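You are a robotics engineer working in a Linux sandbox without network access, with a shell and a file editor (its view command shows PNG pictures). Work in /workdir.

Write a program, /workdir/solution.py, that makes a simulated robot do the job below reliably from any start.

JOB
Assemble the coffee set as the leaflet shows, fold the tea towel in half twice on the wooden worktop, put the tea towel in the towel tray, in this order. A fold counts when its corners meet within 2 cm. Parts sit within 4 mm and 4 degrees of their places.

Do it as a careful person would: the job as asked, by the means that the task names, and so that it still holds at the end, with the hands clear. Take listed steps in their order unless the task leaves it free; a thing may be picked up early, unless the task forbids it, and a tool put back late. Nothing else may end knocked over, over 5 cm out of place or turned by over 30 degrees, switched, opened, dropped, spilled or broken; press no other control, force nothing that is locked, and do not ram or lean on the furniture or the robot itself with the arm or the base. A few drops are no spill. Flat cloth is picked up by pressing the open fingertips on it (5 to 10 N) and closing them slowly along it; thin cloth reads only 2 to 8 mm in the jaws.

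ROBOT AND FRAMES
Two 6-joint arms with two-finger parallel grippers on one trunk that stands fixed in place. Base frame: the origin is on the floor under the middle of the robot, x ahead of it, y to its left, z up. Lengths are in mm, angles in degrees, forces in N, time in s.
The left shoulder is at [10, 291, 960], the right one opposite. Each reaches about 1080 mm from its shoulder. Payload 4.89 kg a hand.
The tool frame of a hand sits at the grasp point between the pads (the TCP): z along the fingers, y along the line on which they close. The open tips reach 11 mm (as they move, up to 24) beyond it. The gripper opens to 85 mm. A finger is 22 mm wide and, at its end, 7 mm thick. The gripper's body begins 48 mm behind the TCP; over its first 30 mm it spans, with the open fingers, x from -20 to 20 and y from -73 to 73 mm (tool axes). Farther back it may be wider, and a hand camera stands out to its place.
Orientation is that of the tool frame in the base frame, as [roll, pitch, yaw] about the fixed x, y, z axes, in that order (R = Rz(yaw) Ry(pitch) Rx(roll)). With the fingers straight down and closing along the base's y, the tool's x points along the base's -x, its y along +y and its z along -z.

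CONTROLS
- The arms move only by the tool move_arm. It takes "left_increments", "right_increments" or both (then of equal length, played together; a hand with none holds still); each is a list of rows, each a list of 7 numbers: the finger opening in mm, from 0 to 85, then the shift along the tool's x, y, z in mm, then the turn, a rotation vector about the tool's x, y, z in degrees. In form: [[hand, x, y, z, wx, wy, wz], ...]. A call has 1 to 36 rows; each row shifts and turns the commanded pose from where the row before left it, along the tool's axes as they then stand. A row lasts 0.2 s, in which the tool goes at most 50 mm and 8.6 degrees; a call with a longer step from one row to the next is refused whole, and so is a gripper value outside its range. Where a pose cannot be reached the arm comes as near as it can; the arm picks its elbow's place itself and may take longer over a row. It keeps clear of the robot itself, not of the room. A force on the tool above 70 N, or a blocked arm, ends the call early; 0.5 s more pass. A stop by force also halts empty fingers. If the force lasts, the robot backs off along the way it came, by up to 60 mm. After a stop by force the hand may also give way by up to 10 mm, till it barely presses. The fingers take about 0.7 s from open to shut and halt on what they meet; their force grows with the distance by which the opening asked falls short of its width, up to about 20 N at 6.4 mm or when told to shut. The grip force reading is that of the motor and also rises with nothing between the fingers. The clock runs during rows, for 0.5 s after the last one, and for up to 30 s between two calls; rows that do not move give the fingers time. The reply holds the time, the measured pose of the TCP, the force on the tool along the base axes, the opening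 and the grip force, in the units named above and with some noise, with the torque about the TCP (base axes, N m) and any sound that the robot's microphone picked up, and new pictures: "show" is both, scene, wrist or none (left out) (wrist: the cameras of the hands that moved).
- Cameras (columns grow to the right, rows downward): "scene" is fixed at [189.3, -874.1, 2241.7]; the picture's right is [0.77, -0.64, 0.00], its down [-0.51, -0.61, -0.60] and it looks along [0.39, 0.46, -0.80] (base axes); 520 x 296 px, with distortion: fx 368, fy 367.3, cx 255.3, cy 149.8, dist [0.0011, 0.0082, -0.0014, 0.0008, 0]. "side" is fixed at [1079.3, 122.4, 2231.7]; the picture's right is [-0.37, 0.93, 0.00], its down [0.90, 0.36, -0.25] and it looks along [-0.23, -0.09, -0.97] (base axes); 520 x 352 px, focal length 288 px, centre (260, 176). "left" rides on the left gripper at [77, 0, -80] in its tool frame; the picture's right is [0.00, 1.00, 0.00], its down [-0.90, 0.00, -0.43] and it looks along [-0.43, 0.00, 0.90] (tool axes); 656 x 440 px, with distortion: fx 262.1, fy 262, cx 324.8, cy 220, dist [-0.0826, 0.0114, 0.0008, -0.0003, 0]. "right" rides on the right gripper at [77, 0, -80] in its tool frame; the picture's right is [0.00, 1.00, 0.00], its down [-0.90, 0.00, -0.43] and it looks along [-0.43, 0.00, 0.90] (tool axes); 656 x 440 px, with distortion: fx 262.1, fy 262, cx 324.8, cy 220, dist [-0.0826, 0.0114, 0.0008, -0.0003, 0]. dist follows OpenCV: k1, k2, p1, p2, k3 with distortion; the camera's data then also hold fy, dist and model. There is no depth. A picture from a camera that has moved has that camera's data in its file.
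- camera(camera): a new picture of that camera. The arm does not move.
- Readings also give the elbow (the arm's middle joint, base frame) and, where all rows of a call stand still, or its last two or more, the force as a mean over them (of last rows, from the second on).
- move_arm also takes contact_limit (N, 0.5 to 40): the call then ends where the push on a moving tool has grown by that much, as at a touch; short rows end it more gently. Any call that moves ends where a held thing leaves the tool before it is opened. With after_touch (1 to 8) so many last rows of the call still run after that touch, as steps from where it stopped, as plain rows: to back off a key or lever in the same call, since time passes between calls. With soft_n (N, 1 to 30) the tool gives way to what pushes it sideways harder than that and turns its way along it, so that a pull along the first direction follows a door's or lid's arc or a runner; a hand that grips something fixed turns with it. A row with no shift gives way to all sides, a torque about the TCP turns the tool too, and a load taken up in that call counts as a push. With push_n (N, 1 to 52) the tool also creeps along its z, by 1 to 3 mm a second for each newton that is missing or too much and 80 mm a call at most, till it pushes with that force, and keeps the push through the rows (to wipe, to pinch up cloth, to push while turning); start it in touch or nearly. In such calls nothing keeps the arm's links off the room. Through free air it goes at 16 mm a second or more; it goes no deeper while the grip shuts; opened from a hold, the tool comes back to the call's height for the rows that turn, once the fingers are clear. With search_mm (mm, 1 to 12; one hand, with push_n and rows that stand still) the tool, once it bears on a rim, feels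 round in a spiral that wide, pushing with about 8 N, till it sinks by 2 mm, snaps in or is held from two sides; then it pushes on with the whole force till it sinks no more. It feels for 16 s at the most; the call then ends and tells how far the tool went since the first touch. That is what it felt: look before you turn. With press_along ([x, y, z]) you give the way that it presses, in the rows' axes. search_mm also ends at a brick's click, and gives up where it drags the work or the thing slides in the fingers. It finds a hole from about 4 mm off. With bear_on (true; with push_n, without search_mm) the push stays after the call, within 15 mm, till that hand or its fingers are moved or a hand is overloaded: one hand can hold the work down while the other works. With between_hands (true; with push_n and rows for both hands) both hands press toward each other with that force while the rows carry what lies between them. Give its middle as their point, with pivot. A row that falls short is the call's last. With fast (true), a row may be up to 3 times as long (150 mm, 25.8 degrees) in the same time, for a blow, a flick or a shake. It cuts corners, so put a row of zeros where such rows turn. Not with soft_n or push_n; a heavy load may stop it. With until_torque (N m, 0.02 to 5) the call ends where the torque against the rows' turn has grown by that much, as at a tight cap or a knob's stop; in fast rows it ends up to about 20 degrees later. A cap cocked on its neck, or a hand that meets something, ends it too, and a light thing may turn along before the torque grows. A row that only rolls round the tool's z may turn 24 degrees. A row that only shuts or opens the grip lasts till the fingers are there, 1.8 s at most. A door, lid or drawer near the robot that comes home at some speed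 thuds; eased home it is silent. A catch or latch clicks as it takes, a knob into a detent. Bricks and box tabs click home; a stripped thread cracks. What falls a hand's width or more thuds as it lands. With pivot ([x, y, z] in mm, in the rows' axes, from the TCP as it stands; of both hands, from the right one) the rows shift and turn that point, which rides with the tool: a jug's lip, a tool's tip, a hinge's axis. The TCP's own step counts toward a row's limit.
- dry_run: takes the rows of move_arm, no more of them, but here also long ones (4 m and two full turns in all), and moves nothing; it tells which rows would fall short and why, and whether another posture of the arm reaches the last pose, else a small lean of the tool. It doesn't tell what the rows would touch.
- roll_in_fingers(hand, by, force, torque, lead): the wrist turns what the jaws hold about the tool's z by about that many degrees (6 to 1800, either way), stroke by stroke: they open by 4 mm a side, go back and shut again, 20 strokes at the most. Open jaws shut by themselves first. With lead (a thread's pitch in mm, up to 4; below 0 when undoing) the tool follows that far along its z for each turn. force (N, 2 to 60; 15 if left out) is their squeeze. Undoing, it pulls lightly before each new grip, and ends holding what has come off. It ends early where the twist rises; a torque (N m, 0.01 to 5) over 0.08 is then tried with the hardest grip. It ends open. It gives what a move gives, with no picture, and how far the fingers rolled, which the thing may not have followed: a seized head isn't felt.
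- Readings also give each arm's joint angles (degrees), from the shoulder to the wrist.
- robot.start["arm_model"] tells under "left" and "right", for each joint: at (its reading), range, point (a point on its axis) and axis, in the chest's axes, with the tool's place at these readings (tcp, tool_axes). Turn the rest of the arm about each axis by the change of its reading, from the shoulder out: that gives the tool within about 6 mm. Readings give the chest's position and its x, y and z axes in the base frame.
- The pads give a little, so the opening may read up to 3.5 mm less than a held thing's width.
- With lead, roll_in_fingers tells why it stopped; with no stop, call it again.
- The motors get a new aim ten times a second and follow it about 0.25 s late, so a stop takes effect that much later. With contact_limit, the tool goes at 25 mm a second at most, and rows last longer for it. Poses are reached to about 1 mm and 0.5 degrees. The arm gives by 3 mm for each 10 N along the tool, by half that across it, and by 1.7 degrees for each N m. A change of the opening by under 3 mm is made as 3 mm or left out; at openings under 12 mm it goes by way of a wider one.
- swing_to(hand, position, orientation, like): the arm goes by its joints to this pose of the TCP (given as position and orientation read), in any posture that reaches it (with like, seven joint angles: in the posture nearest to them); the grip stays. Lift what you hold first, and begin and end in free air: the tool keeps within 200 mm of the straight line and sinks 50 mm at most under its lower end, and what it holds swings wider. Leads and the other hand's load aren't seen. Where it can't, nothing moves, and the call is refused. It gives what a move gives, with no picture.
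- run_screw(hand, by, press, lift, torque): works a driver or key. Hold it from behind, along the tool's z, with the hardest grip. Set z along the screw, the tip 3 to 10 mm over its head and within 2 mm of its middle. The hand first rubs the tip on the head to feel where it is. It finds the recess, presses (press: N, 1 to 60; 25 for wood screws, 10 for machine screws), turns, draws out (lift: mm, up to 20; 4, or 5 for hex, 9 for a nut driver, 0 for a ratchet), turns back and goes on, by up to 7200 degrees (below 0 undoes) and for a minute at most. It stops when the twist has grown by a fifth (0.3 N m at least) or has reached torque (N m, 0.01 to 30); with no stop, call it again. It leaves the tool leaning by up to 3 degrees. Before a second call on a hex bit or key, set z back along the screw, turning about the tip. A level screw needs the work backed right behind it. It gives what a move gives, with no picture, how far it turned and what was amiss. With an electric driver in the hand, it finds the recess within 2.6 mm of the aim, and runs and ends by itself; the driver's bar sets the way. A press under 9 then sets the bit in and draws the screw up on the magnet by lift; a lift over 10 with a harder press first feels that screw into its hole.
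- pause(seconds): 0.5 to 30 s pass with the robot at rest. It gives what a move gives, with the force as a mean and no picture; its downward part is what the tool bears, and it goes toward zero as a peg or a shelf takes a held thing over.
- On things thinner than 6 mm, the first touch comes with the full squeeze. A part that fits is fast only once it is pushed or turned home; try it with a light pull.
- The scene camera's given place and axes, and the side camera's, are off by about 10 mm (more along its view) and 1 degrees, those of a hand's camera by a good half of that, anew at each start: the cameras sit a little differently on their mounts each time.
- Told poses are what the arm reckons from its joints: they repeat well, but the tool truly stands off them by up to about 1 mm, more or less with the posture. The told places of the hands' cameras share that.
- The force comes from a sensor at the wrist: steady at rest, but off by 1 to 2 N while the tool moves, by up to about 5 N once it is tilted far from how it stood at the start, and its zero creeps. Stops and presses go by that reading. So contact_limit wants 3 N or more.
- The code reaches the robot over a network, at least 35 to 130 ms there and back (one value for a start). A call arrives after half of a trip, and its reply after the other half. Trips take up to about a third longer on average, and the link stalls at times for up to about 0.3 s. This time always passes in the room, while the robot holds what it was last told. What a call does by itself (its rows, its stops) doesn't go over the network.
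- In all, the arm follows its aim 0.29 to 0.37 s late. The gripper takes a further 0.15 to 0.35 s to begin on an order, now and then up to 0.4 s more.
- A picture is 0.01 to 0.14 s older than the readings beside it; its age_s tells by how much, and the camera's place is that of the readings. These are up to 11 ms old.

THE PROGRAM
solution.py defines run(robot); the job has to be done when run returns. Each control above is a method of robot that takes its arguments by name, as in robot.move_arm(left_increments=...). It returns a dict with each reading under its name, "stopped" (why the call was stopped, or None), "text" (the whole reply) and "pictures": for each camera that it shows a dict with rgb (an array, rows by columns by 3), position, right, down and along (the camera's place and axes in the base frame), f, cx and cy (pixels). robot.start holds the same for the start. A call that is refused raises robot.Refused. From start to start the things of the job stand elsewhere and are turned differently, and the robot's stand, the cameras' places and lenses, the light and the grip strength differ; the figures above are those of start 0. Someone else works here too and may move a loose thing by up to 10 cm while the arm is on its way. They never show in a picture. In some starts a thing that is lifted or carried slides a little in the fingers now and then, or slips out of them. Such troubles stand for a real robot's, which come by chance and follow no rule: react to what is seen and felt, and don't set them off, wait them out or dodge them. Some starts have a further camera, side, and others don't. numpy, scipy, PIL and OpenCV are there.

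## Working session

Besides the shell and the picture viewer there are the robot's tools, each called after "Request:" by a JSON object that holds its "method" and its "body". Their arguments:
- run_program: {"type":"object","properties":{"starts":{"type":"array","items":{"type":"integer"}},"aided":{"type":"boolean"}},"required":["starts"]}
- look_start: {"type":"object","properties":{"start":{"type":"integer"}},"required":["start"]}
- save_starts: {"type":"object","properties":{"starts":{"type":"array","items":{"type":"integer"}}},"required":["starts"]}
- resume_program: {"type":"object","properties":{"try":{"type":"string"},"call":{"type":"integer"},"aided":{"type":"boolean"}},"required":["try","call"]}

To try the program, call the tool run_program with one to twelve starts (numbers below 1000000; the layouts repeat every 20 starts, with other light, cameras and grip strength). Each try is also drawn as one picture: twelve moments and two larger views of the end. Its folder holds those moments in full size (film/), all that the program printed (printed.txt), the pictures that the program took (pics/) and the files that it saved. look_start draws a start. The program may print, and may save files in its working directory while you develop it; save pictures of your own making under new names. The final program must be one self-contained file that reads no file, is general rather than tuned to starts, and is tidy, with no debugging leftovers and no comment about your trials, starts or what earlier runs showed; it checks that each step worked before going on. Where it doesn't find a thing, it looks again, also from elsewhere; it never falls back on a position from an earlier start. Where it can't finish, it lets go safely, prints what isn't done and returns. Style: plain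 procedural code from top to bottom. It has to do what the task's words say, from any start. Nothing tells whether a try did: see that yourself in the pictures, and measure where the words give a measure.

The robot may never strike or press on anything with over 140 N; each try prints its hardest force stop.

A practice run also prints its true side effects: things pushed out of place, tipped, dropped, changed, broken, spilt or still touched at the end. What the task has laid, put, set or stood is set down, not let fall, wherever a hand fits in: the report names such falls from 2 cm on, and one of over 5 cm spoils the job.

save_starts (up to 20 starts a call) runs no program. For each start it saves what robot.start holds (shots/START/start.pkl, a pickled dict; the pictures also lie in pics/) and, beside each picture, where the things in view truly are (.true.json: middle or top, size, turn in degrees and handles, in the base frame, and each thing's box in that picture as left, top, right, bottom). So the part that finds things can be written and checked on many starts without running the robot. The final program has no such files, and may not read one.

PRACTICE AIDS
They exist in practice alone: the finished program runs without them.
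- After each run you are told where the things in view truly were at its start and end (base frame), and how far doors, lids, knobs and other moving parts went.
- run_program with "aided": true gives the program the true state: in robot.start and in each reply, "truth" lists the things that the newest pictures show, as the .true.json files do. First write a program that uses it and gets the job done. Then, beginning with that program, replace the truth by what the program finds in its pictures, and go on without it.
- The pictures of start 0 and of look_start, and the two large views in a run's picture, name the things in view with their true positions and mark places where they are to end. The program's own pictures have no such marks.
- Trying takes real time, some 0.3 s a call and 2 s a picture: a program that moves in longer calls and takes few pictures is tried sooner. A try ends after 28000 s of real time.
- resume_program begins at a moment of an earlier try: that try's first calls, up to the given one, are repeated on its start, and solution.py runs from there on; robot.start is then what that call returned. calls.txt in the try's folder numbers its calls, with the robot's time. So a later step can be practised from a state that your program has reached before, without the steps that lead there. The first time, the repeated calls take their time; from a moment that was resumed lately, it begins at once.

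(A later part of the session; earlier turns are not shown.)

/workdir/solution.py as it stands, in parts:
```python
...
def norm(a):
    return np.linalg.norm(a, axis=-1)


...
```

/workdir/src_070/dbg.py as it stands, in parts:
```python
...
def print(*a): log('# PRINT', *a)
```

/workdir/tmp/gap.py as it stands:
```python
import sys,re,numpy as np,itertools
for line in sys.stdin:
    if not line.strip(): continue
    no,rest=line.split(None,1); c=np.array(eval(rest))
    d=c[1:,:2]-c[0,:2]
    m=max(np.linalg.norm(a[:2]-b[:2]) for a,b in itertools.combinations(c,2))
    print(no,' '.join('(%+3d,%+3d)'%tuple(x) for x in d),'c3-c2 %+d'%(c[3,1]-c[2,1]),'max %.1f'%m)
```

Request:
{"method": "run_program", "body": {"starts": [1241,1243,1244,1247,1249,1250,1251,1253,1256,1258]}}

```text
start 1241: the program ran to its end; ended at 326 s after 121 calls; force stops 0; side effects: none; picture: runs/072_start1241/film.png
truly, at the start (base frame, mm): serving board middle [823.0, -336.0, 916.0], turned -90.0 degrees; tasting glass middle [685.0, -167.0, 945.0], turned 176.0 degrees; filter saucer middle [814.0, -481.0, 919.0], turned 101.0 degrees; filter chamber middle [874.0, -136.0, 936.0], turned -98.0 degrees; filter press middle [677.0, -425.0, 931.0], turned 18.0 degrees; filter lid middle [600.0, -231.0, 923.0], turned 169.0 degrees; milk pot middle [695.0, -351.0, 932.0], turned -22.0 degrees; tea towel middle [806.0, 114.0, 911.0], its own corners [[650.0, -93.0, 911.0], [952.0, -92.0, 911.0], [955.0, 311.0, 911.0], [654.0, 310.0, 911.0]], 100% lying open; wooden worktop top [890.0, 41.0, 910.0], turned -90.0 degrees; towel tray top [769.0, 494.0, 914.0], turned -91.0 degrees
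truly, at the end (base frame, mm): serving board middle [823.0, -336.0, 916.0], turned -90.0 degrees; tasting glass middle [824.0, -304.0, 953.0], turned 177.0 degrees; filter saucer middle [823.0, -303.0, 991.0], turned 64.0 degrees; filter chamber middle [824.0, -304.0, 1015.0], turned -98.0 degrees; filter press middle [823.0, -304.0, 1013.0], turned 17.0 degrees; filter lid middle [824.0, -303.0, 1049.0], turned 169.0 degrees; milk pot middle [822.0, -381.0, 940.0], turned 68.0 degrees; tea towel middle [768.0, 489.0, 922.0], its own corners [[664.0, 539.0, 915.0], [696.0, 550.0, 915.0], [675.0, 564.0, 924.0], [680.0, 564.0, 929.0]], 24% lying open; wooden worktop top [890.0, 41.0, 910.0], turned -90.0 degrees; towel tray top [769.0, 494.0, 914.0], turned -91.0 degrees; towel tray middle [769.0, 494.0, 925.0], turned -91.0 degrees
truly, parts that move: top sink unit drawer slides from 0 (shut) to 475 (open) mm: 0 at the start, 0 to 0 on the way, 0 at the end; second sink unit drawer slides from 0 (shut) to 475 (open) mm: 0 at the start, 0 to 0 on the way, 0 at the end; third sink unit drawer slides from 0 (shut) to 475 (open) mm: 0 at the start, 0 to 0 on the way, 0 at the end

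start 1243: the program ran to its end; ended at 338 s after 121 calls; force stops 0; side effects: none; picture: runs/072_start1243/film.png
truly, at the start (base frame, mm): serving board middle [835.0, -463.0, 916.0], turned 2.0 degrees; tasting glass middle [868.0, -94.0, 945.0], turned 155.0 degrees; filter saucer middle [651.0, -368.0, 919.0], turned 98.0 degrees; filter chamber middle [810.0, -204.0, 936.0], turned -73.0 degrees; filter press middle [876.0, -298.0, 930.0], turned 118.0 degrees; filter lid middle [718.0, -151.0, 923.0], turned 35.0 degrees; milk pot middle [781.0, -290.0, 932.0], turned 107.0 degrees; tea towel middle [870.0, 151.0, 911.0], its own corners [[712.0, -54.0, 911.0], [1013.0, -57.0, 911.0], [1022.0, 346.0, 911.0], [721.0, 348.0, 911.0]], 100% lying open; wooden worktop top [890.0, 41.0, 910.0], turned -90.0 degrees; towel tray top [860.0, 504.0, 914.0], turned -86.0 degrees
truly, at the end (base frame, mm): serving board middle [835.0, -463.0, 916.0], turned 2.0 degrees; tasting glass middle [803.0, -463.0, 953.0], turned 156.0 degrees; filter saucer middle [802.0, -463.0, 991.0], turned 97.0 degrees; filter chamber middle [802.0, -463.0, 1015.0], turned -73.0 degrees; filter press middle [802.0, -463.0, 1013.0], turned 118.0 degrees; filter lid middle [802.0, -464.0, 1049.0], turned 35.0 degrees; milk pot middle [882.0, -460.0, 940.0], turned -33.0 degrees; tea towel middle [864.0, 507.0, 920.0], its own corners [[757.0, 563.0, 915.0], [770.0, 555.0, 925.0], [760.0, 567.0, 927.0], [767.0, 566.0, 934.0]], 26% lying open; wooden worktop top [890.0, 41.0, 910.0], turned -90.0 degrees; towel tray top [860.0, 504.0, 914.0], turned -86.0 degrees
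truly, parts that move: top sink unit drawer slides from 0 (shut) to 475 (open) mm: 0 at the start, 0 to 0 on the way, 0 at the end; second sink unit drawer slides from 0 (shut) to 475 (open) mm: 0 at the start, 0 to 0 on the way, 0 at the end; third sink unit drawer slides from 0 (shut) to 475 (open) mm: 0 at the start, 0 to 0 on the way, 0 at the end; tap lever turns from 0 (shut) to 40 (open) degrees: 0 at the start, 0 to 0 on the way, 0 at the end; tap spout turns from 0 (shut) to 60 (open) degrees: 0 at the start, 0 to 0 on the way, 0 at the end

start 1244: the program ran to its end; ended at 332 s after 121 calls; force stops 0; side effects: none; picture: runs/072_start1244/film.png
truly, at the start (base frame, mm): serving board middle [862.0, -352.0, 916.0], turned 1.0 degrees; tasting glass middle [890.0, -250.0, 945.0], turned -90.0 degrees; filter saucer middle [842.0, -479.0, 919.0], turned -65.0 degrees; filter chamber middle [887.0, -138.0, 936.0], turned -100.0 degrees; filter press middle [650.0, -429.0, 930.0], turned -34.0 degrees; filter lid middle [696.0, -191.0, 924.0], turned 53.0 degrees; milk pot middle [673.0, -327.0, 932.0], turned -60.0 degrees; tea towel middle [870.0, 101.0, 911.0], its own corners [[712.0, -104.0, 911.0], [1013.0, -107.0, 911.0], [1022.0, 296.0, 911.0], [721.0, 298.0, 911.0]], 100% lying open; wooden worktop top [890.0, -9.0, 910.0], turned -90.0 degrees; towel tray top [819.0, 444.0, 914.0], turned -91.0 degrees
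truly, at the end (base frame, mm): serving board middle [862.0, -352.0, 916.0], turned 1.0 degrees; tasting glass middle [829.0, -352.0, 953.0], turned -90.0 degrees; filter saucer middle [829.0, -352.0, 991.0], turned -66.0 degrees; filter chamber middle [829.0, -352.0, 1015.0], turned -100.0 degrees; filter press middle [829.0, -351.0, 1013.0], turned -34.0 degrees; filter lid middle [829.0, -352.0, 1049.0], turned 53.0 degrees; milk pot middle [909.0, -350.0, 940.0], turned 150.0 degrees; tea towel middle [821.0, 448.0, 920.0], its own corners [[713.0, 514.0, 915.0], [720.0, 506.0, 927.0], [726.0, 512.0, 929.0], [731.0, 510.0, 932.0]], 26% lying open; wooden worktop top [890.0, -9.0, 910.0], turned -90.0 degrees; towel tray top [819.0, 444.0, 914.0], turned -91.0 degrees
truly, parts that move: top sink unit drawer slides from 0 (shut) to 475 (open) mm: 0 at the start, 0 to 0 on the way, 0 at the end; second sink unit drawer slides from 0 (shut) to 475 (open) mm: 0 at the start, 0 to 0 on the way, 0 at the end; third sink unit drawer slides from 0 (shut) to 475 (open) mm: 0 at the start, 0 to 0 on the way, 0 at the end; tap spout turns from 0 (shut) to 60 (open) degrees: 0 at the start, 0 to 0 on the way, 0 at the end; tap lever turns from 0 (shut) to 40 (open) degrees: 0 at the start, 0 to 0 on the way, 0 at the end

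start 1247: the program ran to its end; ended at 330 s after 122 calls; force stops 0; side effects: none; picture: runs/072_start1247/film.png
truly, at the start (base frame, mm): serving board middle [767.0, -365.0, 916.0], turned -86.0 degrees; tasting glass middle [894.0, -133.0, 945.0], turned -158.0 degrees; filter saucer middle [898.0, -448.0, 919.0], turned -156.0 degrees; filter chamber middle [754.0, -94.0, 936.0], turned 22.0 degrees; filter press middle [663.0, -223.0, 930.0], turned -34.0 degrees; filter lid middle [648.0, -435.0, 923.0], turned -45.0 degrees; milk pot middle [893.0, -236.0, 932.0], turned -39.0 degrees; tea towel middle [870.0, 151.0, 911.0], its own corners [[712.0, -54.0, 911.0], [1013.0, -57.0, 911.0], [1022.0, 346.0, 911.0], [721.0, 348.0, 911.0]], 100% lying open; wooden worktop top [890.0, 41.0, 910.0], turned -90.0 degrees; towel tray top [760.0, 500.0, 914.0], turned -89.0 degrees; towel tray middle [760.0, 500.0, 925.0], turned -89.0 degrees
truly, at the end (base frame, mm): serving board middle [767.0, -365.0, 916.0], turned -86.0 degrees; tasting glass middle [765.0, -332.0, 953.0], turned -158.0 degrees; filter saucer middle [765.0, -333.0, 991.0], turned -156.0 degrees; filter chamber middle [765.0, -333.0, 1015.0], turned 22.0 degrees; filter press middle [765.0, -332.0, 1013.0], turned -34.0 degrees; filter lid middle [765.0, -333.0, 1049.0], turned -45.0 degrees; milk pot middle [771.0, -412.0, 940.0], turned 50.0 degrees; tea towel middle [762.0, 498.0, 919.0], its own corners [[659.0, 569.0, 915.0], [663.0, 560.0, 926.0], [664.0, 569.0, 927.0], [670.0, 564.0, 933.0]], 26% lying open; wooden worktop top [890.0, 41.0, 910.0], turned -90.0 degrees; towel tray top [760.0, 500.0, 914.0], turned -89.0 degrees; towel tray middle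 [760.0, 500.0, 925.0], turned -89.0 degrees
truly, parts that move: top sink unit drawer slides from 0 (shut) to 475 (open) mm: 0 at the start, 0 to 0 on the way, 0 at the end; second sink unit drawer slides from 0 (shut) to 475 (open) mm: 0 at the start, 0 to 0 on the way, 0 at the end; third sink unit drawer slides from 0 (shut) to 475 (open) mm: 0 at the start, 0 to 0 on the way, 0 at the end

start 1249: the program ran to its end; ended at 332 s after 121 calls; force stops 0; side effects: none; picture: runs/072_start1249/film.png
truly, at the start (base frame, mm): serving board middle [855.0, -398.0, 916.0], turned 175.0 degrees; tasting glass middle [760.0, -509.0, 945.0], turned -176.0 degrees; filter saucer middle [895.0, -539.0, 919.0], turned -87.0 degrees; filter chamber middle [901.0, -257.0, 936.0], turned 9.0 degrees; filter press middle [717.0, -391.0, 930.0], turned 162.0 degrees; filter lid middle [714.0, -83.0, 923.0], turned -3.0 degrees; milk pot middle [715.0, -301.0, 932.0], turned 67.0 degrees; tea towel middle [920.0, 101.0, 911.0], its own corners [[762.0, -104.0, 911.0], [1063.0, -107.0, 911.0], [1072.0, 296.0, 911.0], [771.0, 298.0, 911.0]], 100% lying open; wooden worktop top [940.0, -9.0, 910.0], turned -90.0 degrees; towel tray top [811.0, 447.0, 914.0], turned -91.0 degrees
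truly, at the end (base frame, mm): serving board middle [855.0, -398.0, 916.0], turned 175.0 degrees; tasting glass middle [889.0, -403.0, 953.0], turned -175.0 degrees; filter saucer middle [889.0, -403.0, 991.0], turned -87.0 degrees; filter chamber middle [889.0, -402.0, 1015.0], turned 8.0 degrees; filter press middle [889.0, -402.0, 1013.0], turned 162.0 degrees; filter lid middle [889.0, -402.0, 1049.0], turned -2.0 degrees; milk pot middle [810.0, -395.0, 940.0], turned 67.0 degrees; tea towel middle [818.0, 452.0, 918.0], its own corners [[708.0, 511.0, 915.0], [710.0, 507.0, 925.0], [714.0, 516.0, 921.0], [724.0, 515.0, 927.0]], 27% lying open; wooden worktop top [940.0, -9.0, 910.0], turned -90.0 degrees; towel tray top [811.0, 447.0, 914.0], turned -91.0 degrees; towel tray middle [811.0, 447.0, 925.0], turned -91.0 degrees
truly, parts that move: top sink unit drawer slides from 0 (shut) to 475 (open) mm: 0 at the start, 0 to 0 on the way, 0 at the end; second sink unit drawer slides from 0 (shut) to 475 (open) mm: 0 at the start, 0 to 0 on the way, 0 at the end

start 1250: the program ran to its end; ended at 335 s after 121 calls; force stops 0; side effects: none; picture: runs/072_start1250/film.png
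truly, at the start (base frame, mm): serving board middle [695.0, -313.0, 916.0], turned -161.0 degrees; tasting glass middle [918.0, -99.0, 945.0], turned 82.0 degrees; filter saucer middle [846.0, -463.0, 919.0], turned 39.0 degrees; filter chamber middle [758.0, -105.0, 936.0], turned 95.0 degrees; filter press middle [634.0, -61.0, 930.0], turned -71.0 degrees; filter lid middle [658.0, -443.0, 923.0], turned 42.0 degrees; milk pot middle [921.0, -305.0, 932.0], turned 145.0 degrees; tea towel middle [870.0, 151.0, 911.0], its own corners [[712.0, -54.0, 911.0], [1013.0, -57.0, 911.0], [1022.0, 346.0, 911.0], [721.0, 348.0, 911.0]], 100% lying open; wooden worktop top [890.0, 41.0, 910.0], turned -90.0 degrees; towel tray top [801.0, 493.0, 914.0], turned -91.0 degrees
truly, at the end (base frame, mm): serving board middle [695.0, -313.0, 916.0], turned -161.0 degrees; tasting glass middle [727.0, -301.0, 953.0], turned 81.0 degrees; filter saucer middle [727.0, -300.0, 991.0], turned 38.0 degrees; filter chamber middle [727.0, -301.0, 1015.0], turned 95.0 degrees; filter press middle [728.0, -301.0, 1013.0], turned -71.0 degrees; filter lid middle [727.0, -302.0, 1049.0], turned 41.0 degrees; milk pot middle [652.0, -327.0, 940.0], turned 165.0 degrees; tea towel middle [802.0, 500.0, 918.0], its own corners [[695.0, 566.0, 915.0], [701.0, 561.0, 926.0], [704.0, 568.0, 925.0], [712.0, 567.0, 932.0]], 26% lying open; wooden worktop top [890.0, 41.0, 910.0], turned -90.0 degrees; towel tray top [801.0, 493.0, 914.0], turned -91.0 degrees; towel tray middle [801.0, 493.0, 925.0], turned -91.0 degrees
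truly, parts that move: top sink unit drawer slides from 0 (shut) to 475 (open) mm: 0 at the start, 0 to 0 on the way, 0 at the end; second sink unit drawer slides from 0 (shut) to 475 (open) mm: 0 at the start, 0 to 0 on the way, 0 at the end; third sink unit drawer slides from 0 (shut) to 475 (open) mm: 0 at the start, 0 to 0 on the way, 0 at the end; tap spout turns from 0 (shut) to 60 (open) degrees: 0 at the start, 0 to 0 on the way, 0 at the end

start 1251: the program ran to its end; ended at 365 s after 136 calls; force stops 0; side effects: none; picture: runs/072_start1251/film.png
truly, at the start (base frame, mm): serving board middle [774.0, -339.0, 916.0], turned 169.0 degrees; tasting glass middle [921.0, -200.0, 945.0], turned 66.0 degrees; filter saucer middle [703.0, -496.0, 919.0], turned -11.0 degrees; filter chamber middle [835.0, -170.0, 936.0], turned -16.0 degrees; filter press middle [745.0, -215.0, 931.0], turned 178.0 degrees; filter lid middle [911.0, -497.0, 923.0], turned -114.0 degrees; milk pot middle [920.0, -386.0, 932.0], turned 10.0 degrees; tea towel middle [920.0, 101.0, 911.0], its own corners [[762.0, -104.0, 911.0], [1063.0, -107.0, 911.0], [1072.0, 296.0, 911.0], [771.0, 298.0, 911.0]], 100% lying open; wooden worktop top [940.0, -9.0, 910.0], turned -90.0 degrees; towel tray top [885.0, 462.0, 914.0], turned -90.0 degrees
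truly, at the end (base frame, mm): serving board middle [774.0, -339.0, 916.0], turned 169.0 degrees; tasting glass middle [807.0, -344.0, 953.0], turned 66.0 degrees; filter saucer middle [806.0, -345.0, 991.0], turned -10.0 degrees; filter chamber middle [807.0, -344.0, 1015.0], turned -16.0 degrees; filter press middle [806.0, -343.0, 1013.0], turned 177.0 degrees; filter lid middle [806.0, -345.0, 1049.0], turned -114.0 degrees; milk pot middle [728.0, -329.0, 940.0], turned -90.0 degrees; tea towel middle [887.0, 467.0, 921.0], its own corners [[787.0, 533.0, 915.0], [800.0, 534.0, 924.0], [781.0, 531.0, 918.0], [791.0, 530.0, 929.0]], 26% lying open; wooden worktop top [940.0, -9.0, 910.0], turned -90.0 degrees; towel tray top [885.0, 462.0, 914.0], turned -90.0 degrees
truly, parts that move: top sink unit drawer slides from 0 (shut) to 475 (open) mm: 0 at the start, 0 to 0 on the way, 0 at the end; second sink unit drawer slides from 0 (shut) to 475 (open) mm: 0 at the start, 0 to 0 on the way, 0 at the end; tap lever turns from 0 (shut) to 40 (open) degrees: 0 at the start, 0 to 0 on the way, 0 at the end; tap spout turns from 0 (shut) to 60 (open) degrees: 0 at the start, 0 to 0 on the way, 0 at the end

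start 1253: the program ran to its end; ended at 334 s after 123 calls; force stops 0; side effects: none; picture: runs/072_start1253/film.png
truly, at the start (base frame, mm): serving board middle [799.0, -251.0, 916.0], turned -87.0 degrees; tasting glass middle [903.0, -361.0, 945.0], turned 119.0 degrees; filter saucer middle [790.0, -469.0, 919.0], turned 114.0 degrees; filter chamber middle [778.0, -105.0, 936.0], turned 106.0 degrees; filter press middle [686.0, -384.0, 931.0], turned -167.0 degrees; filter lid middle [679.0, -490.0, 924.0], turned -160.0 degrees; milk pot middle [647.0, -221.0, 932.0], turned 127.0 degrees; tea towel middle [870.0, 151.0, 911.0], its own corners [[712.0, -54.0, 911.0], [1013.0, -57.0, 911.0], [1022.0, 346.0, 911.0], [721.0, 348.0, 911.0]], 100% lying open; wooden worktop top [890.0, 41.0, 910.0], turned -90.0 degrees; towel tray top [814.0, 500.0, 914.0], turned -87.0 degrees
truly, at the end (base frame, mm): serving board middle [799.0, -251.0, 916.0], turned -87.0 degrees; tasting glass middle [797.0, -219.0, 953.0], turned 119.0 degrees; filter saucer middle [797.0, -219.0, 991.0], turned 114.0 degrees; filter chamber middle [797.0, -219.0, 1015.0], turned 136.0 degrees; filter press middle [797.0, -218.0, 1013.0], turned -166.0 degrees; filter lid middle [797.0, -219.0, 1049.0], turned -160.0 degrees; milk pot middle [802.0, -299.0, 940.0], turned -143.0 degrees; tea towel middle [814.0, 506.0, 919.0], its own corners [[705.0, 569.0, 915.0], [709.0, 564.0, 926.0], [711.0, 567.0, 928.0], [719.0, 564.0, 931.0]], 26% lying open; wooden worktop top [890.0, 41.0, 910.0], turned -90.0 degrees; towel tray top [814.0, 500.0, 914.0], turned -87.0 degrees; towel tray middle [814.0, 500.0, 925.0], turned -87.0 degrees
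truly, parts that move: top sink unit drawer slides from 0 (shut) to 475 (open) mm: 0 at the start, 0 to 0 on the way, 0 at the end; second sink unit drawer slides from 0 (shut) to 475 (open) mm: 0 at the start, 0 to 0 on the way, 0 at the end; third sink unit drawer slides from 0 (shut) to 475 (open) mm: 0 at the start, 0 to 0 on the way, 0 at the end; tap spout turns from 0 (shut) to 60 (open) degrees: 0 at the start, 0 to 0 on the way, 0 at the end; tap lever turns from 0 (shut) to 40 (open) degrees: 0 at the start, 0 to 0 on the way, 0 at the end

start 1256: the program ran to its end; ended at 337 s after 125 calls; force stops 0; side effects: none; picture: runs/072_start1256/film.png
truly, at the start (base frame, mm): serving board middle [785.0, -325.0, 916.0], turned -90.0 degrees; tasting glass middle [774.0, -141.0, 945.0], turned 118.0 degrees; filter saucer middle [907.0, -285.0, 919.0], turned -73.0 degrees; filter chamber middle [865.0, -118.0, 936.0], turned -1.0 degrees; filter press middle [909.0, -457.0, 930.0], turned -139.0 degrees; filter lid middle [680.0, -467.0, 924.0], turned 45.0 degrees; milk pot middle [667.0, -373.0, 932.0], turned -10.0 degrees; tea towel middle [870.0, 151.0, 911.0], its own corners [[712.0, -54.0, 911.0], [1013.0, -57.0, 911.0], [1022.0, 346.0, 911.0], [721.0, 348.0, 911.0]], 100% lying open; wooden worktop top [890.0, 41.0, 910.0], turned -90.0 degrees; towel tray top [792.0, 507.0, 914.0], turned -94.0 degrees
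truly, at the end (base frame, mm): serving board middle [785.0, -325.0, 916.0], turned -90.0 degrees; tasting glass middle [785.0, -291.0, 953.0], turned 118.0 degrees; filter saucer middle [785.0, -292.0, 991.0], turned -32.0 degrees; filter chamber middle [785.0, -292.0, 1015.0], turned -1.0 degrees; filter press middle [784.0, -292.0, 1013.0], turned -139.0 degrees; filter lid middle [785.0, -291.0, 1049.0], turned 45.0 degrees; milk pot middle [785.0, -371.0, 940.0], turned 80.0 degrees; tea towel middle [789.0, 503.0, 919.0], its own corners [[703.0, 594.0, 915.0], [708.0, 590.0, 924.0], [702.0, 585.0, 919.0], [706.0, 582.0, 926.0]], 27% lying open; wooden worktop top [890.0, 41.0, 910.0], turned -90.0 degrees; towel tray top [792.0, 507.0, 914.0], turned -94.0 degrees; towel tray middle [792.0, 507.0, 925.0], turned -94.0 degrees
truly, parts that move: top sink unit drawer slides from 0 (shut) to 475 (open) mm: 0 at the start, 0 to 0 on the way, 0 at the end; second sink unit drawer slides from 0 (shut) to 475 (open) mm: 0 at the start, 0 to 0 on the way, 0 at the end; third sink unit drawer slides from 0 (shut) to 475 (open) mm: 0 at the start, 0 to 0 on the way, 0 at the end; tap spout turns from 0 (shut) to 60 (open) degrees: 0 at the start, 0 to 0 on the way, 0 at the end

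start 1258: the program ran to its end; ended at 325 s after 123 calls; force stops 0; side effects: none; picture: runs/072_start1258/film.png
truly, at the start (base frame, mm): serving board middle [778.0, -326.0, 916.0], turned 173.0 degrees; tasting glass middle [663.0, -98.0, 945.0], turned -154.0 degrees; filter saucer middle [889.0, -464.0, 919.0], turned -93.0 degrees; filter chamber middle [826.0, -136.0, 936.0], turned 63.0 degrees; filter press middle [895.0, -220.0, 930.0], turned 112.0 degrees; filter lid middle [649.0, -459.0, 923.0], turned -164.0 degrees; milk pot middle [693.0, -182.0, 932.0], turned 180.0 degrees; tea towel middle [870.0, 151.0, 911.0], its own corners [[712.0, -54.0, 911.0], [1013.0, -57.0, 911.0], [1022.0, 346.0, 911.0], [721.0, 348.0, 911.0]], 100% lying open; wooden worktop top [890.0, 41.0, 910.0], turned -90.0 degrees; towel tray top [782.0, 502.0, 914.0], turned -89.0 degrees
truly, at the end (base frame, mm): serving board middle [778.0, -326.0, 916.0], turned 173.0 degrees; tasting glass middle [811.0, -330.0, 953.0], turned -154.0 degrees; filter saucer middle [811.0, -330.0, 991.0], turned -98.0 degrees; filter chamber middle [811.0, -330.0, 1015.0], turned 62.0 degrees; filter press middle [811.0, -330.0, 1013.0], turned 112.0 degrees; filter lid middle [811.0, -331.0, 1049.0], turned -165.0 degrees; milk pot middle [732.0, -321.0, 940.0], turned 180.0 degrees; tea towel middle [783.0, 508.0, 919.0], its own corners [[675.0, 574.0, 915.0], [682.0, 569.0, 926.0], [684.0, 575.0, 926.0], [692.0, 574.0, 932.0]], 27% lying open; wooden worktop top [890.0, 41.0, 910.0], turned -90.0 degrees; towel tray top [782.0, 502.0, 914.0], turned -89.0 degrees; towel tray middle [782.0, 502.0, 925.0], turned -89.0 degrees
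truly, parts that move: top sink unit drawer slides from 0 (shut) to 475 (open) mm: 0 at the start, 0 to 0 on the way, 0 at the end; second sink unit drawer slides from 0 (shut) to 475 (open) mm: 0 at the start, 0 to 0 on the way, 0 at the end; third sink unit drawer slides from 0 (shut) to 475 (open) mm: 0 at the start, 0 to 0 on the way, 0 at the end; tap spout turns from 0 (shut) to 60 (open) degrees: 0 at the start, 0 to 0 on the way, 0 at the end
```

```bash
cd /workdir; python3 tmp/gap.py <<'E'
1241 [[664.0, 539.0, 915.0], [696.0, 550.0, 915.0], [675.0, 564.0, 924.0], [680.0, 564.0, 929.0]]
1243 [[757.0, 563.0, 915.0], [770.0, 555.0, 925.0], [760.0, 567.0, 927.0], [767.0, 566.0, 934.0]]
1244 [[713.0, 514.0, 915.0], [720.0, 506.0, 927.0], [726.0, 512.0, 929.0], [731.0, 510.0, 932.0]]
1247 [[659.0, 569.0, 915.0], [663.0, 560.0, 926.0], [664.0, 569.0, 927.0], [670.0, 564.0, 933.0]]
1249 [[708.0, 511.0, 915.0], [710.0, 507.0, 925.0], [714.0, 516.0, 921.0], [724.0, 515.0, 927.0]]
1250 [[695.0, 566.0, 915.0], [701.0, 561.0, 926.0], [704.0, 568.0, 925.0], [712.0, 567.0, 932.0]]
1251 [[787.0, 533.0, 915.0], [800.0, 534.0, 924.0], [781.0, 531.0, 918.0], [791.0, 530.0, 929.0]]
1253 [[705.0, 569.0, 915.0], [709.0, 564.0, 926.0], [711.0, 567.0, 928.0], [719.0, 564.0, 931.0]]
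1256 [[703.0, 594.0, 915.0], [708.0, 590.0, 924.0], [702.0, 585.0, 919.0], [706.0, 582.0, 926.0]]
1258 [[675.0, 574.0, 915.0], [682.0, 569.0, 926.0], [684.0, 575.0, 926.0], [692.0, 574.0, 932.0]]
E
for d in runs/072_*; do echo $d "[$(cat $d/printed.txt)]"; done; cmp solution.py cand_072.py && echo same
python3 - <<'E'
import numpy as np
B={1241:((823,-336),-90,[(824,-304),(823,-303),(824,-304),(823,-304),(824,-303)],(822,-381)),
1243:((835,-463),2,[(803,-463),(802,-463),(802,-464)],(882,-460)),
1244:((862,-352),1,[(829,-352),(829,-351)],(909,-350)),
1247:((767,-365),-86,[(765,-332),(765,-333)],(771,-412)),
1249:((855,-398),175,[(889,-403),(889,-402)],(810,-395)),
1250:((695,-313),-161,[(727,-301),(727,-300),(728,-301),(727,-302)],(652,-327)),
1251:((774,-339),169,[(807,-344),(806,-345),(806,-343)],(728,-329)),
1253:((799,-251),-87,[(797,-219),(797,-218)],(802,-299)),
1256:((785,-325),-90,[(785,-291),(785,-292),(784,-292)],(785,-371)),
1258:((778,-326),173,[(811,-330),(811,-331)],(732,-321))}
for k,(c,a,st,p) in B.items():
    h=np.array([np.cos(np.radians(a)),np.sin(np.radians(a))]); c=np.array(c)
    print(k,'stack %.1f'%max(np.linalg.norm(np.array(s)-(c-33.5*h)) for s in st),'pot %.1f'%np.linalg.norm(np.array(p)-(c+45.5*h)))
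E
cat tmp/pics.py; ls runs/072_start1241/pics | grep png | tail -24 | tr '\n' ' '
```

```text
1241 (+32,+11) (+11,+25) (+16,+25) c3-c2 +0 max 33.8
1243 (+13, -8) ( +3, +4) (+10, +3) c3-c2 -1 max 15.6
1244 ( +7, -8) (+13, -2) (+18, -4) c3-c2 -2 max 18.4
1247 ( +4, -9) ( +5, +0) (+11, -5) c3-c2 -5 max 12.1
1249 ( +2, -4) ( +6, +5) (+16, +4) c3-c2 -1 max 16.5
1250 ( +6, -5) ( +9, +2) (+17, +1) c3-c2 -1 max 17.0
1251 (+13, +1) ( -6, -2) ( +4, -3) c3-c2 -1 max 19.2
1253 ( +4, -5) ( +6, -2) (+14, -5) c3-c2 -3 max 14.9
1256 ( +5, -4) ( -1, -9) ( +3,-12) c3-c2 -3 max 12.4
1258 ( +7, -5) ( +9, +1) (+17, +0) c3-c2 -1 max 17.0
runs/072_start1241 []
runs/072_start1243 []
runs/072_start1244 []
runs/072_start1247 []
runs/072_start1249 []
runs/072_start1250 []
runs/072_start1251 []
runs/072_start1253 []
runs/072_start1256 []
runs/072_start1258 []
same
1241 stack 1.8 pot 1.1
1243 stack 1.9 pot 2.1
1244 stack 1.7 pot 1.9
1247 stack 1.5 pot 1.8
1249 stack 2.2 pot 1.0
1250 stack 2.1 pot 0.8
1251 stack 2.6 pot 1.9
1253 stack 1.5 pot 2.6
1256 stack 1.1 pot 0.5
1258 stack 1.0 pot 1.0
import sys,glob,os
from PIL import Image, ImageDraw
d=glob.glob(f'runs/{sys.argv[1]}*')[0]; lo,hi=int(sys.argv[2]),int(sys.argv[3]); hand=sys.argv[4] if len(sys.argv)>4 else '*'
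fs=[f for f in sorted(glob.glob(d+f'/pics/*_{hand}.png')) if lo<=int(os.path.basename(f)[:3])<=hi]
cols=3; W,H=656,440
im=Image.new('RGB',(W*cols,H*-(-len(fs)//cols)))
for i,f in enumerate(fs):
    p=Image.open(f).convert('RGB').resize((W,H)); ImageDraw.Draw(p).text((5,5),os.path.basename(f),fill='yellow'); im.paste(p,(i%cols*W,i//cols*H))
im.save('tmp/m.png'); print(len(fs))
041_right.png 048_right.png 049_right.png 055_right.png 062_right.png 064_right.png 069_right.png 075_right.png 076_right.png 081_right.png 087_right.png 090_left.png 090_right.png 096_left.png 096_right.png 105_left.png 105_right.png 123_left.png 124_left.png 131_left.png 132_left.png 133_left.png 151_left.png 153_left.png 
```

View /workdir/runs/072_start1241/film.png

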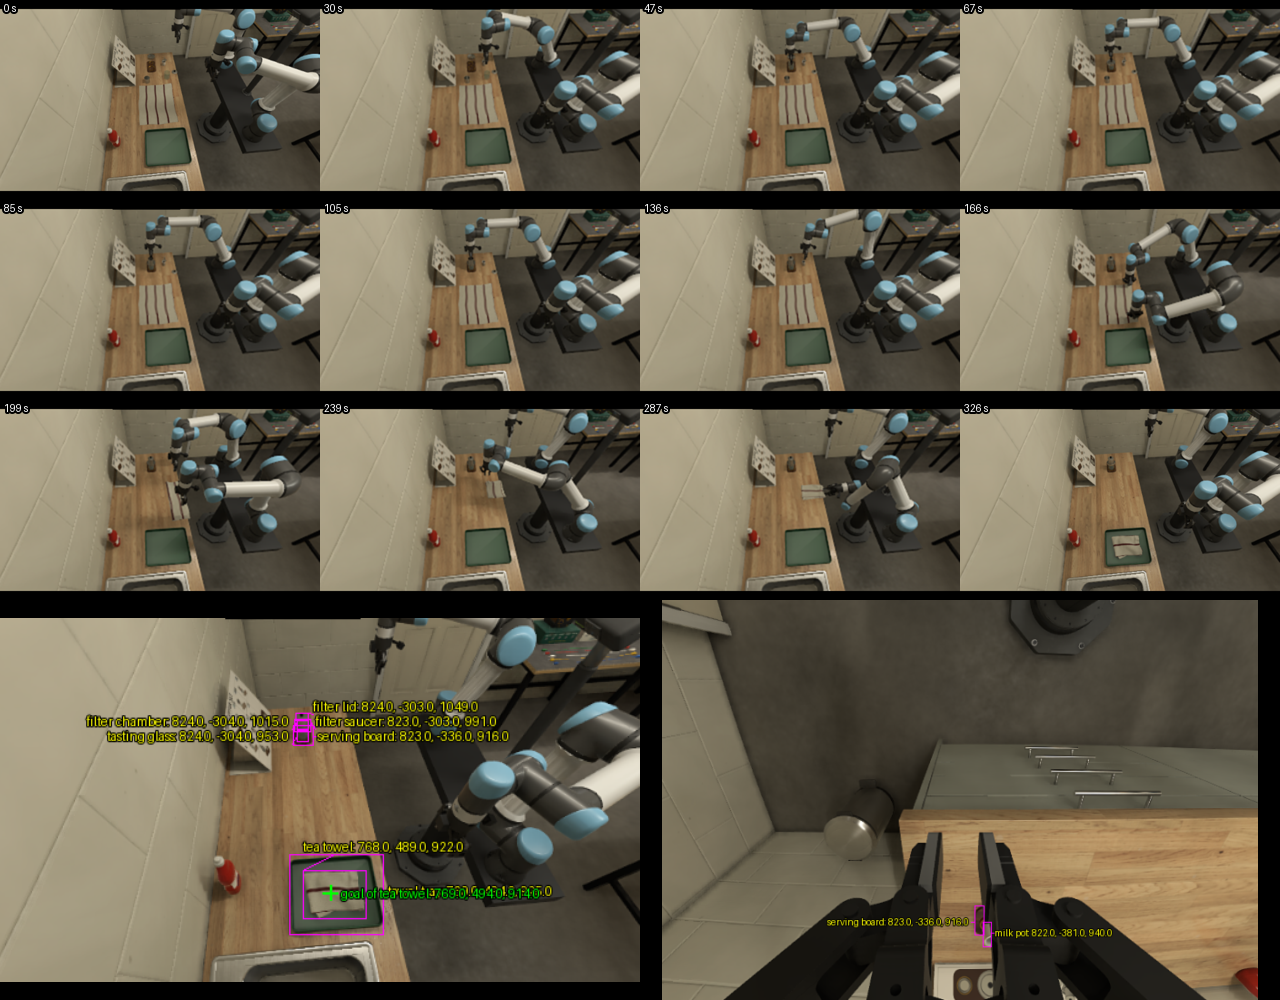

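```bash
cd /workdir; python3 - <<'E'
import cv2,numpy as np,glob
def lab(im,t): cv2.putText(im,t,(6,20),0,0.7,(0,255,255),2); return im
ims=[lab(cv2.imread(f'runs/072_start1241/pics/{n}.png'),n) for n in ('105_left','105_right','123_left','132_left','151_left','153_left')]
cv2.imwrite('tmp/m.png',np.vstack([np.hstack(ims[:3]),np.hstack(ims[3:])]))
T=[]
for d in sorted(glob.glob('runs/072_start*')):
    f=sorted(glob.glob(d+'/pics/*_left.png'))[-1]
    T.append(lab(cv2.imread(f)[:330,130:530].copy(),d[-4:]))
cv2.imwrite('tmp/a.png',np.vstack([np.hstack(T[:5]),np.hstack(T[5:])]))
E
grep -n "#" solution.py | cut -c1-170; awk 'length>135' solution.py | wc -l; cat src/d_set.py | sed -n 1,400p | grep -n '"""' | cut -c1-170
```

```text
14:TABLE = 910.0                       # height of the worktop
17:DOWN = np.diag([-1.0, 1.0, -1.0])   # tool axes with the fingers straight down
18:TIP = 24.0                          # the shut fingertips lie this far beyond the TCP
20:REACH = 805.0                       # the most that stretch() may be
22:# The parts in the leaflet's order. width and opening: of the grip; hold: height of the fingertips over the
23:# part's foot; seat: height of its foot over the worktop once in place; sure: score at which it counts as seen.
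32:LID_PLATE = 8.5                     # the lid's height without its knob
33:HIGH_HOLD = 29                      # the milk pot's hold where the hand cannot lean away from the lid
37:TOWEL = (301.0, 403.0)              # the open towel, front to back and side to side
38:STACK = (147.0, 198.0)              # the same once it is folded twice
39:TRAY = (250.0, 300.0)               # the tray's rim, side to side and front to back
40:THINNEST = 0.7                      # the jaws read more than this with cloth in them
41:OVERHANG = 30                       # how far the near hem is drawn over the front edge
42:END_OVERHANG = 23                   # the same for the folded towel's four corners
43:QUARTER_TURN = -93                  # the hand's turn that sets the open end along that edge, as the cloth lags
44:TAKEN_UP = 46                       # the cloth that the pinch and the crease take up in the first fold
45:OFF_CENTRE = 12                     # how far toward its four corners the folded towel's open end is clamped
46:ASIDE = 3                           # how far the first fold sets the top layer to the right
48:# How far each hand reaches over in the second fold: the hems draw back when let go, the pinched crease unrolls.
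51:# The second fold's arc: the share of the way gone and the height of the hands there.
54:# The ways of the fingertips that hold the folded towel, as distance ahead, height and forward lean: up from the
55:# worktop's front edge, and down about the tray's middle.
59:# A picture is read in four tones: brightness, blue against red, green against both, and the blue tone less what
60:# overexposure adds to it.
62:FAINT = (0.05, 0.025, 0.012)        # slope per mm of each tone below which an edge counts for little
64:# The level circles that each thing shows: tone, +1 where the tone falls outward, radius, height over its foot.
75:PRESS_KNOB = [(LIGHT, 1, 6, 41)]    # all that shows of the press inside the chamber
77:# Viewpoints over the worktop: the camera's x, y and z, then the hand's tilt and spin.
86:now = {}      # the robot, its newest readings and the openings last asked for
87:known = {}    # what has been seen: camera corrections, the worktop's bounds and the foot of each thing
90:# ---------------------------------------------------------------- poses and moves
199:# ---------------------------------------------------------------- keeping clear of things
281:# ---------------------------------------------------------------- pictures
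474:# ---------------------------------------------------------------- the coffee set
628:    margin = min(part['height'] - part['hold'] + 9, 27)     # leaves room for the part to slide down in the fingers
704:# ---------------------------------------------------------------- finding the tea towel and the tray
786:# ---------------------------------------------------------------- handling the tea towel
1011:# ---------------------------------------------------------------- the job
0
17:    """Looks for an upright part on the worktop and on the board."""
30:    """Calibrates the cameras and finds the worktop's bounds, the board and the parts."""
44:    """Surveys the board and the loose parts anew; the first of these has to be found."""
54:    """Updates the loose parts that a view shows, also where they have been moved; returns their names."""
67:    """The pose in which the fingers hold a part that stands at this foot."""
76:    """The hold, the tilt and the spins for picking and for seating that keep the hand clear and within reach."""
97:    """A pose about so high over p that is clear of everything and within reach."""
108:    """Looks at a part from above and grips it; returns the tilt and the spin for seating it, or None."""
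141:    """Whether the ring or the saucer that shows past the held part is still where it was."""
151:    """Carries the held part over a foot; returns the pose that sets it there, or None if it has slipped out."""
162:    """Raises the held part by lift and lowers it over p till it touches; returns how far above p it does."""
171:    """Lowers the held part on to its seat; where it bears as high as a rim, taps round for the lowest place."""
184:    """Seats the held part, or puts it back if the board has been moved; tells whether it is seen in its place."""
```

View /workdir/tmp/m.png

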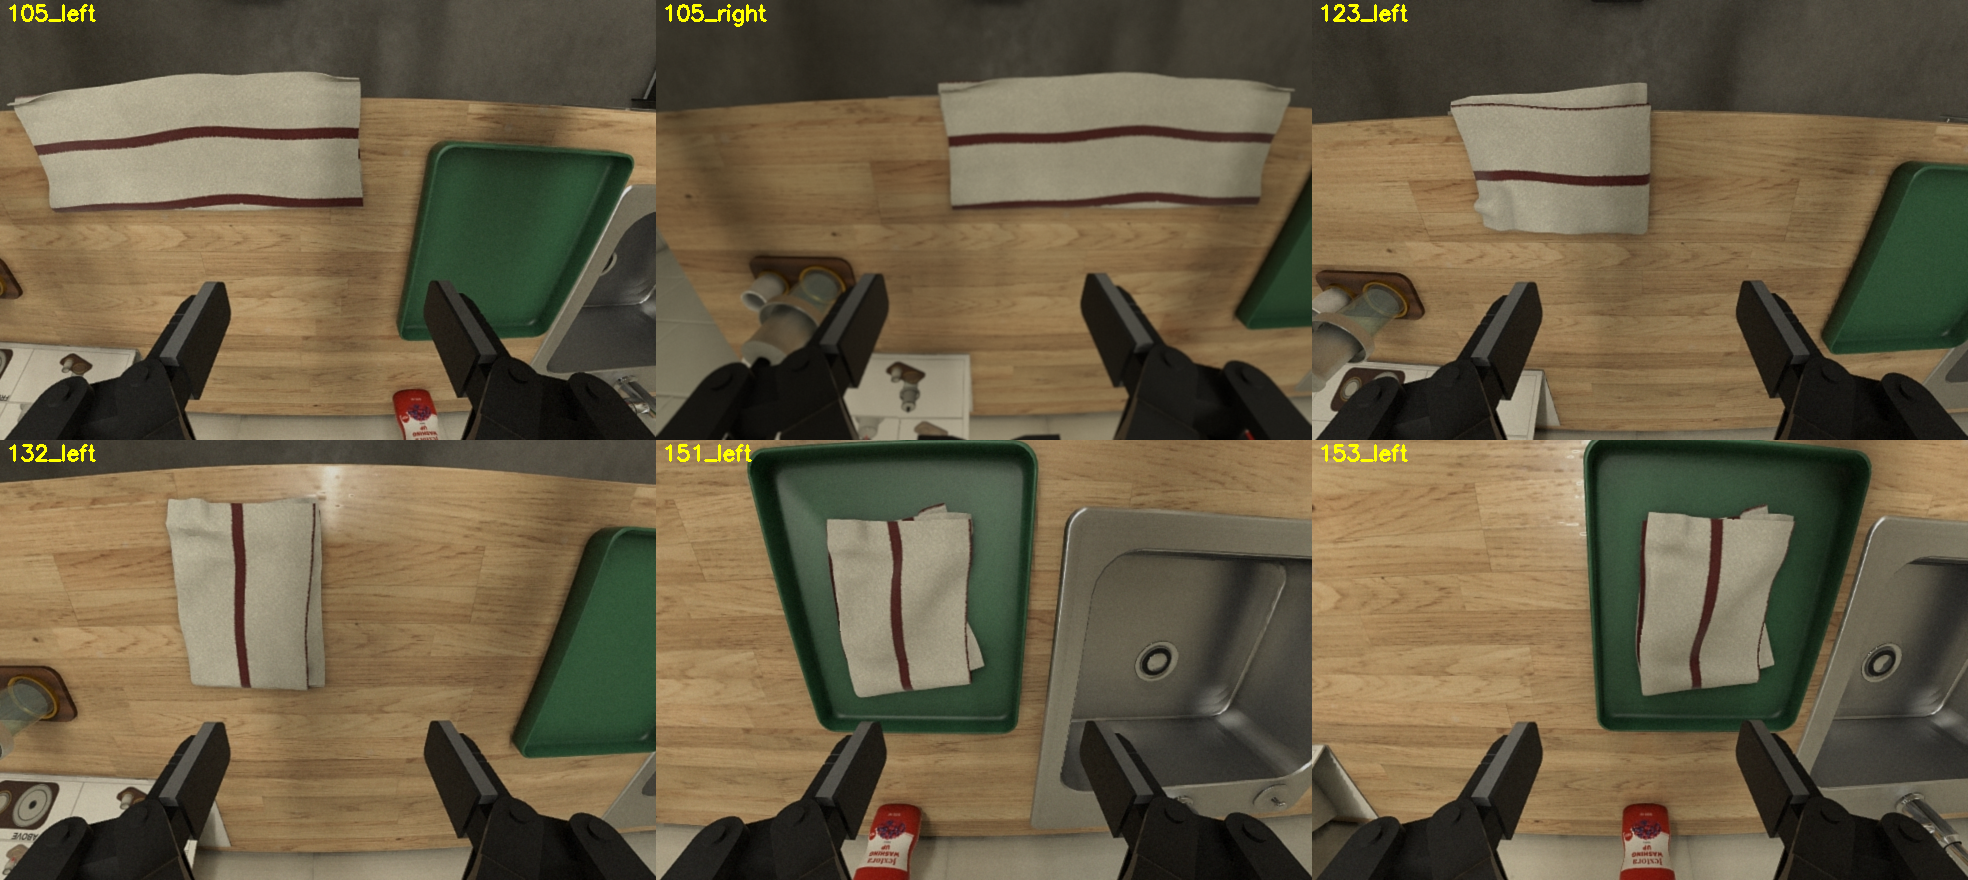

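View /workdir/tmp/a.png

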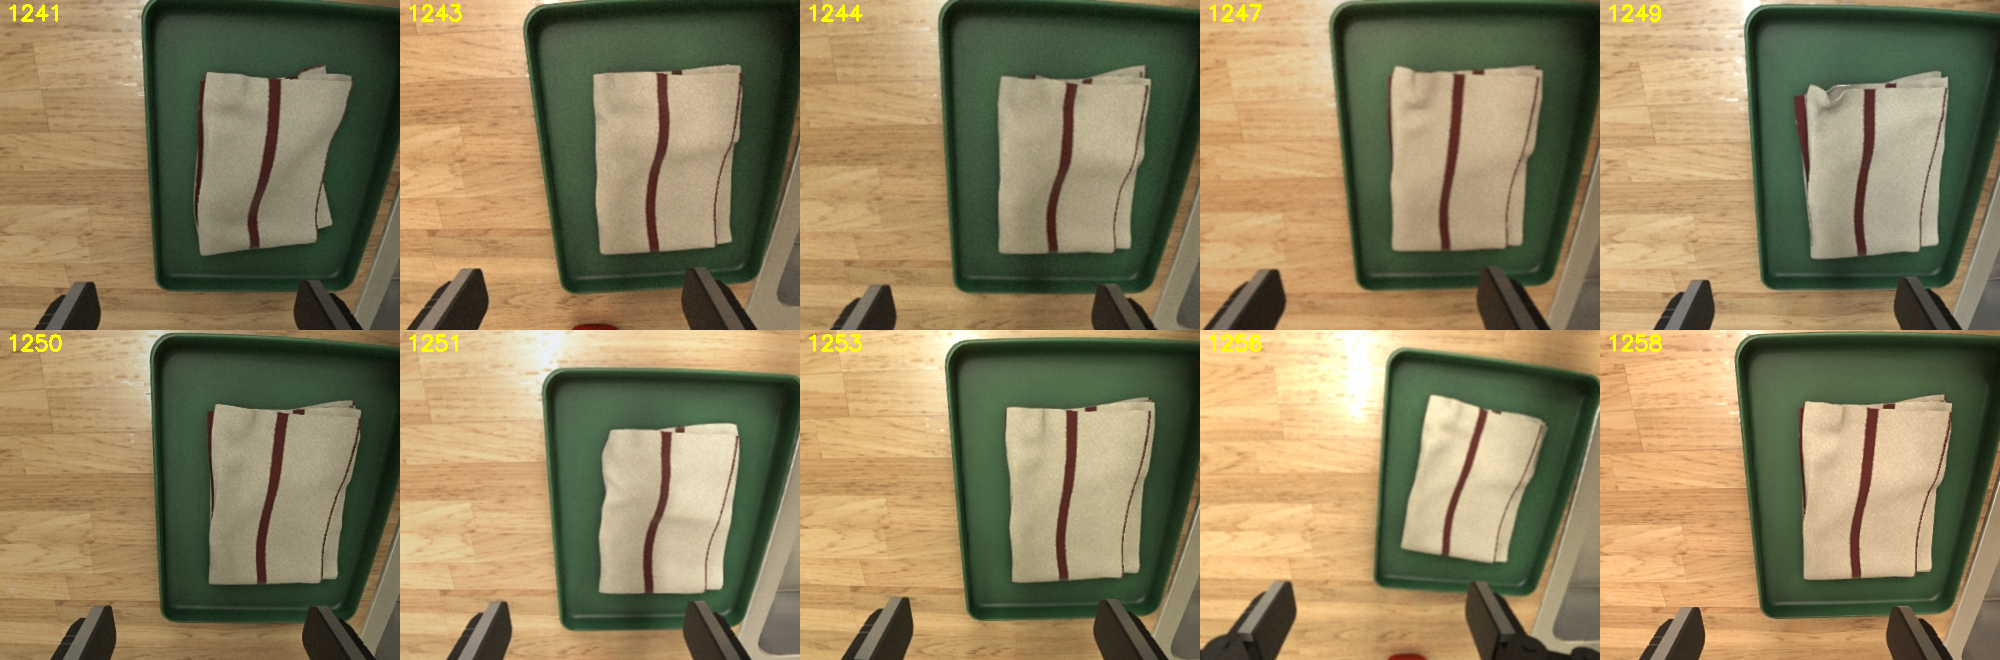

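```bash
cd /workdir; for s in 1250 1251 1253 1256 1258; do echo $s $(ls runs/072_start$s/pics | grep png | grep -v "^000" | sed 's/.png//;s/_left/L/;s/_right/R/' | tr '\n' ' '); done; cmp solution.py runs/072_start1241/solution.py && echo "solution.py is the tested file"; python3 - <<'E'
import cv2,numpy as np,glob,os
fs=sorted(glob.glob('runs/072_start1251/pics/*_left.png'))[-10:]
T=[]
for f in fs:
    im=cv2.resize(cv2.imread(f),(394,264)); cv2.putText(im,os.path.basename(f),(6,20),0,0.6,(0,255,255),2); T.append(im)
cv2.imwrite('tmp/a.png',np.vstack([np.hstack(T[:5]),np.hstack(T[5:])]))
E
```

```text
1250 001L 001R 002L 002R 004L 004R 005L 005R 007L 007R 010R 015R 022R 023R 029R 035R 036R 042R 048R 050R 055R 063R 064R 069R 075R 077R 082R 088R 090L 090R 097L 097R 106L 106R 123L 124L 132L 133L 134L 152L 153L
1251 001L 001R 002L 002R 004L 004R 005L 005R 007L 007R 010R 015R 022R 023R 028R 034R 036R 041R 047R 049R 054R 062R 063R 068R 074R 076R 081R 087R 090L 090R 096L 096R 105L 105R 124L 125L 132L 133L 134L 148L 149L 151L 168L 169L
1253 001L 001R 002L 002R 004L 004R 005L 005R 007L 007R 010R 015R 022R 023R 029R 035R 036R 042R 048R 050R 055R 063R 064R 069R 075R 077R 082R 088R 091L 091R 097L 097R 106L 106R 124L 125L 133L 134L 136L 154L 156L
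1256 001L 001R 002L 002R 004L 004R 005L 005R 007L 007R 010R 015R 022R 023R 028R 034R 036R 041R 048R 049R 055R 063R 064R 069R 075R 077R 082R 088R 091L 091R 097L 097R 106L 106R 124L 125L 133L 134L 136L 155L 156L 157L 158L
1258 001L 001R 002L 002R 004L 004R 005L 005R 007L 007R 010R 015R 022R 023R 025R 026R 031R 037R 039R 044R 051R 052R 058R 065R 067R 072R 078R 079R 084R 090R 093L 093R 099L 099R 109L 109R 126L 127L 135L 136L 137L 155L 156L
solution.py is the tested file
```

View /workdir/tmp/a.png

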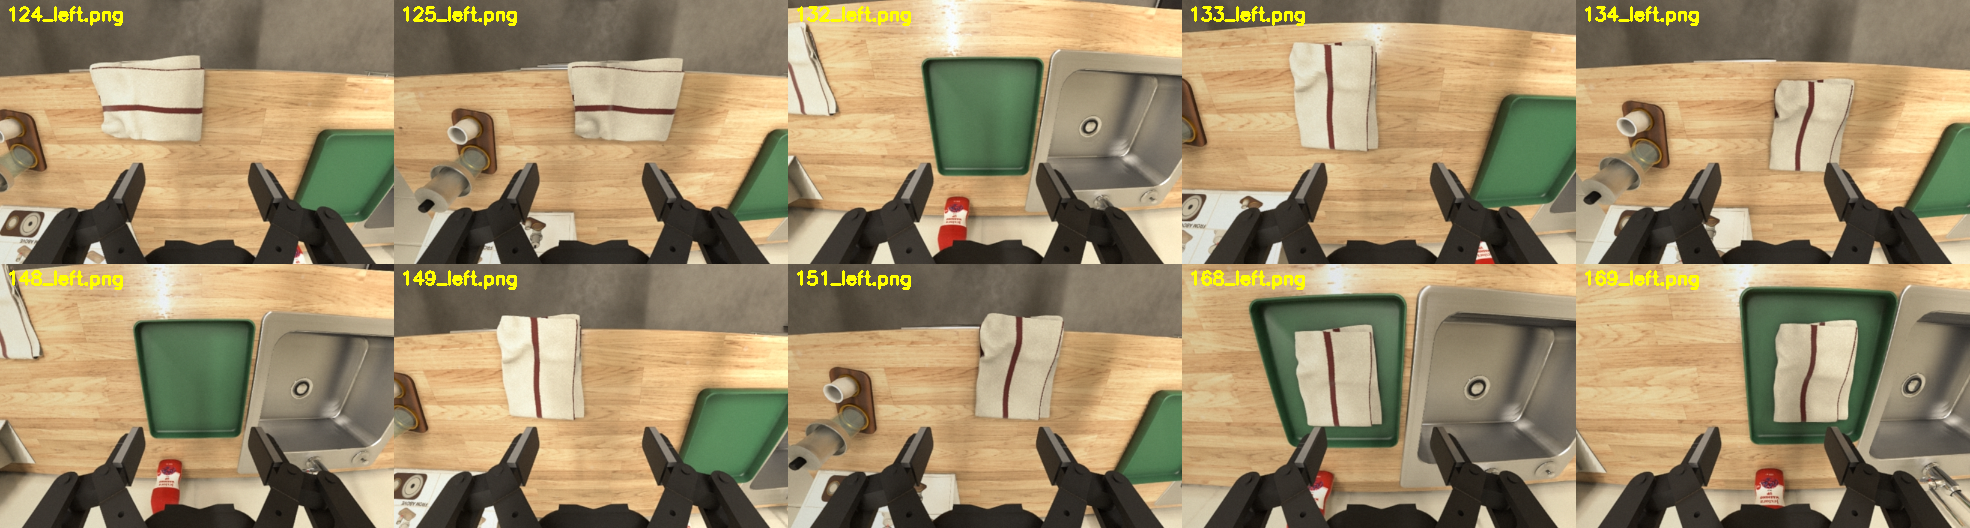

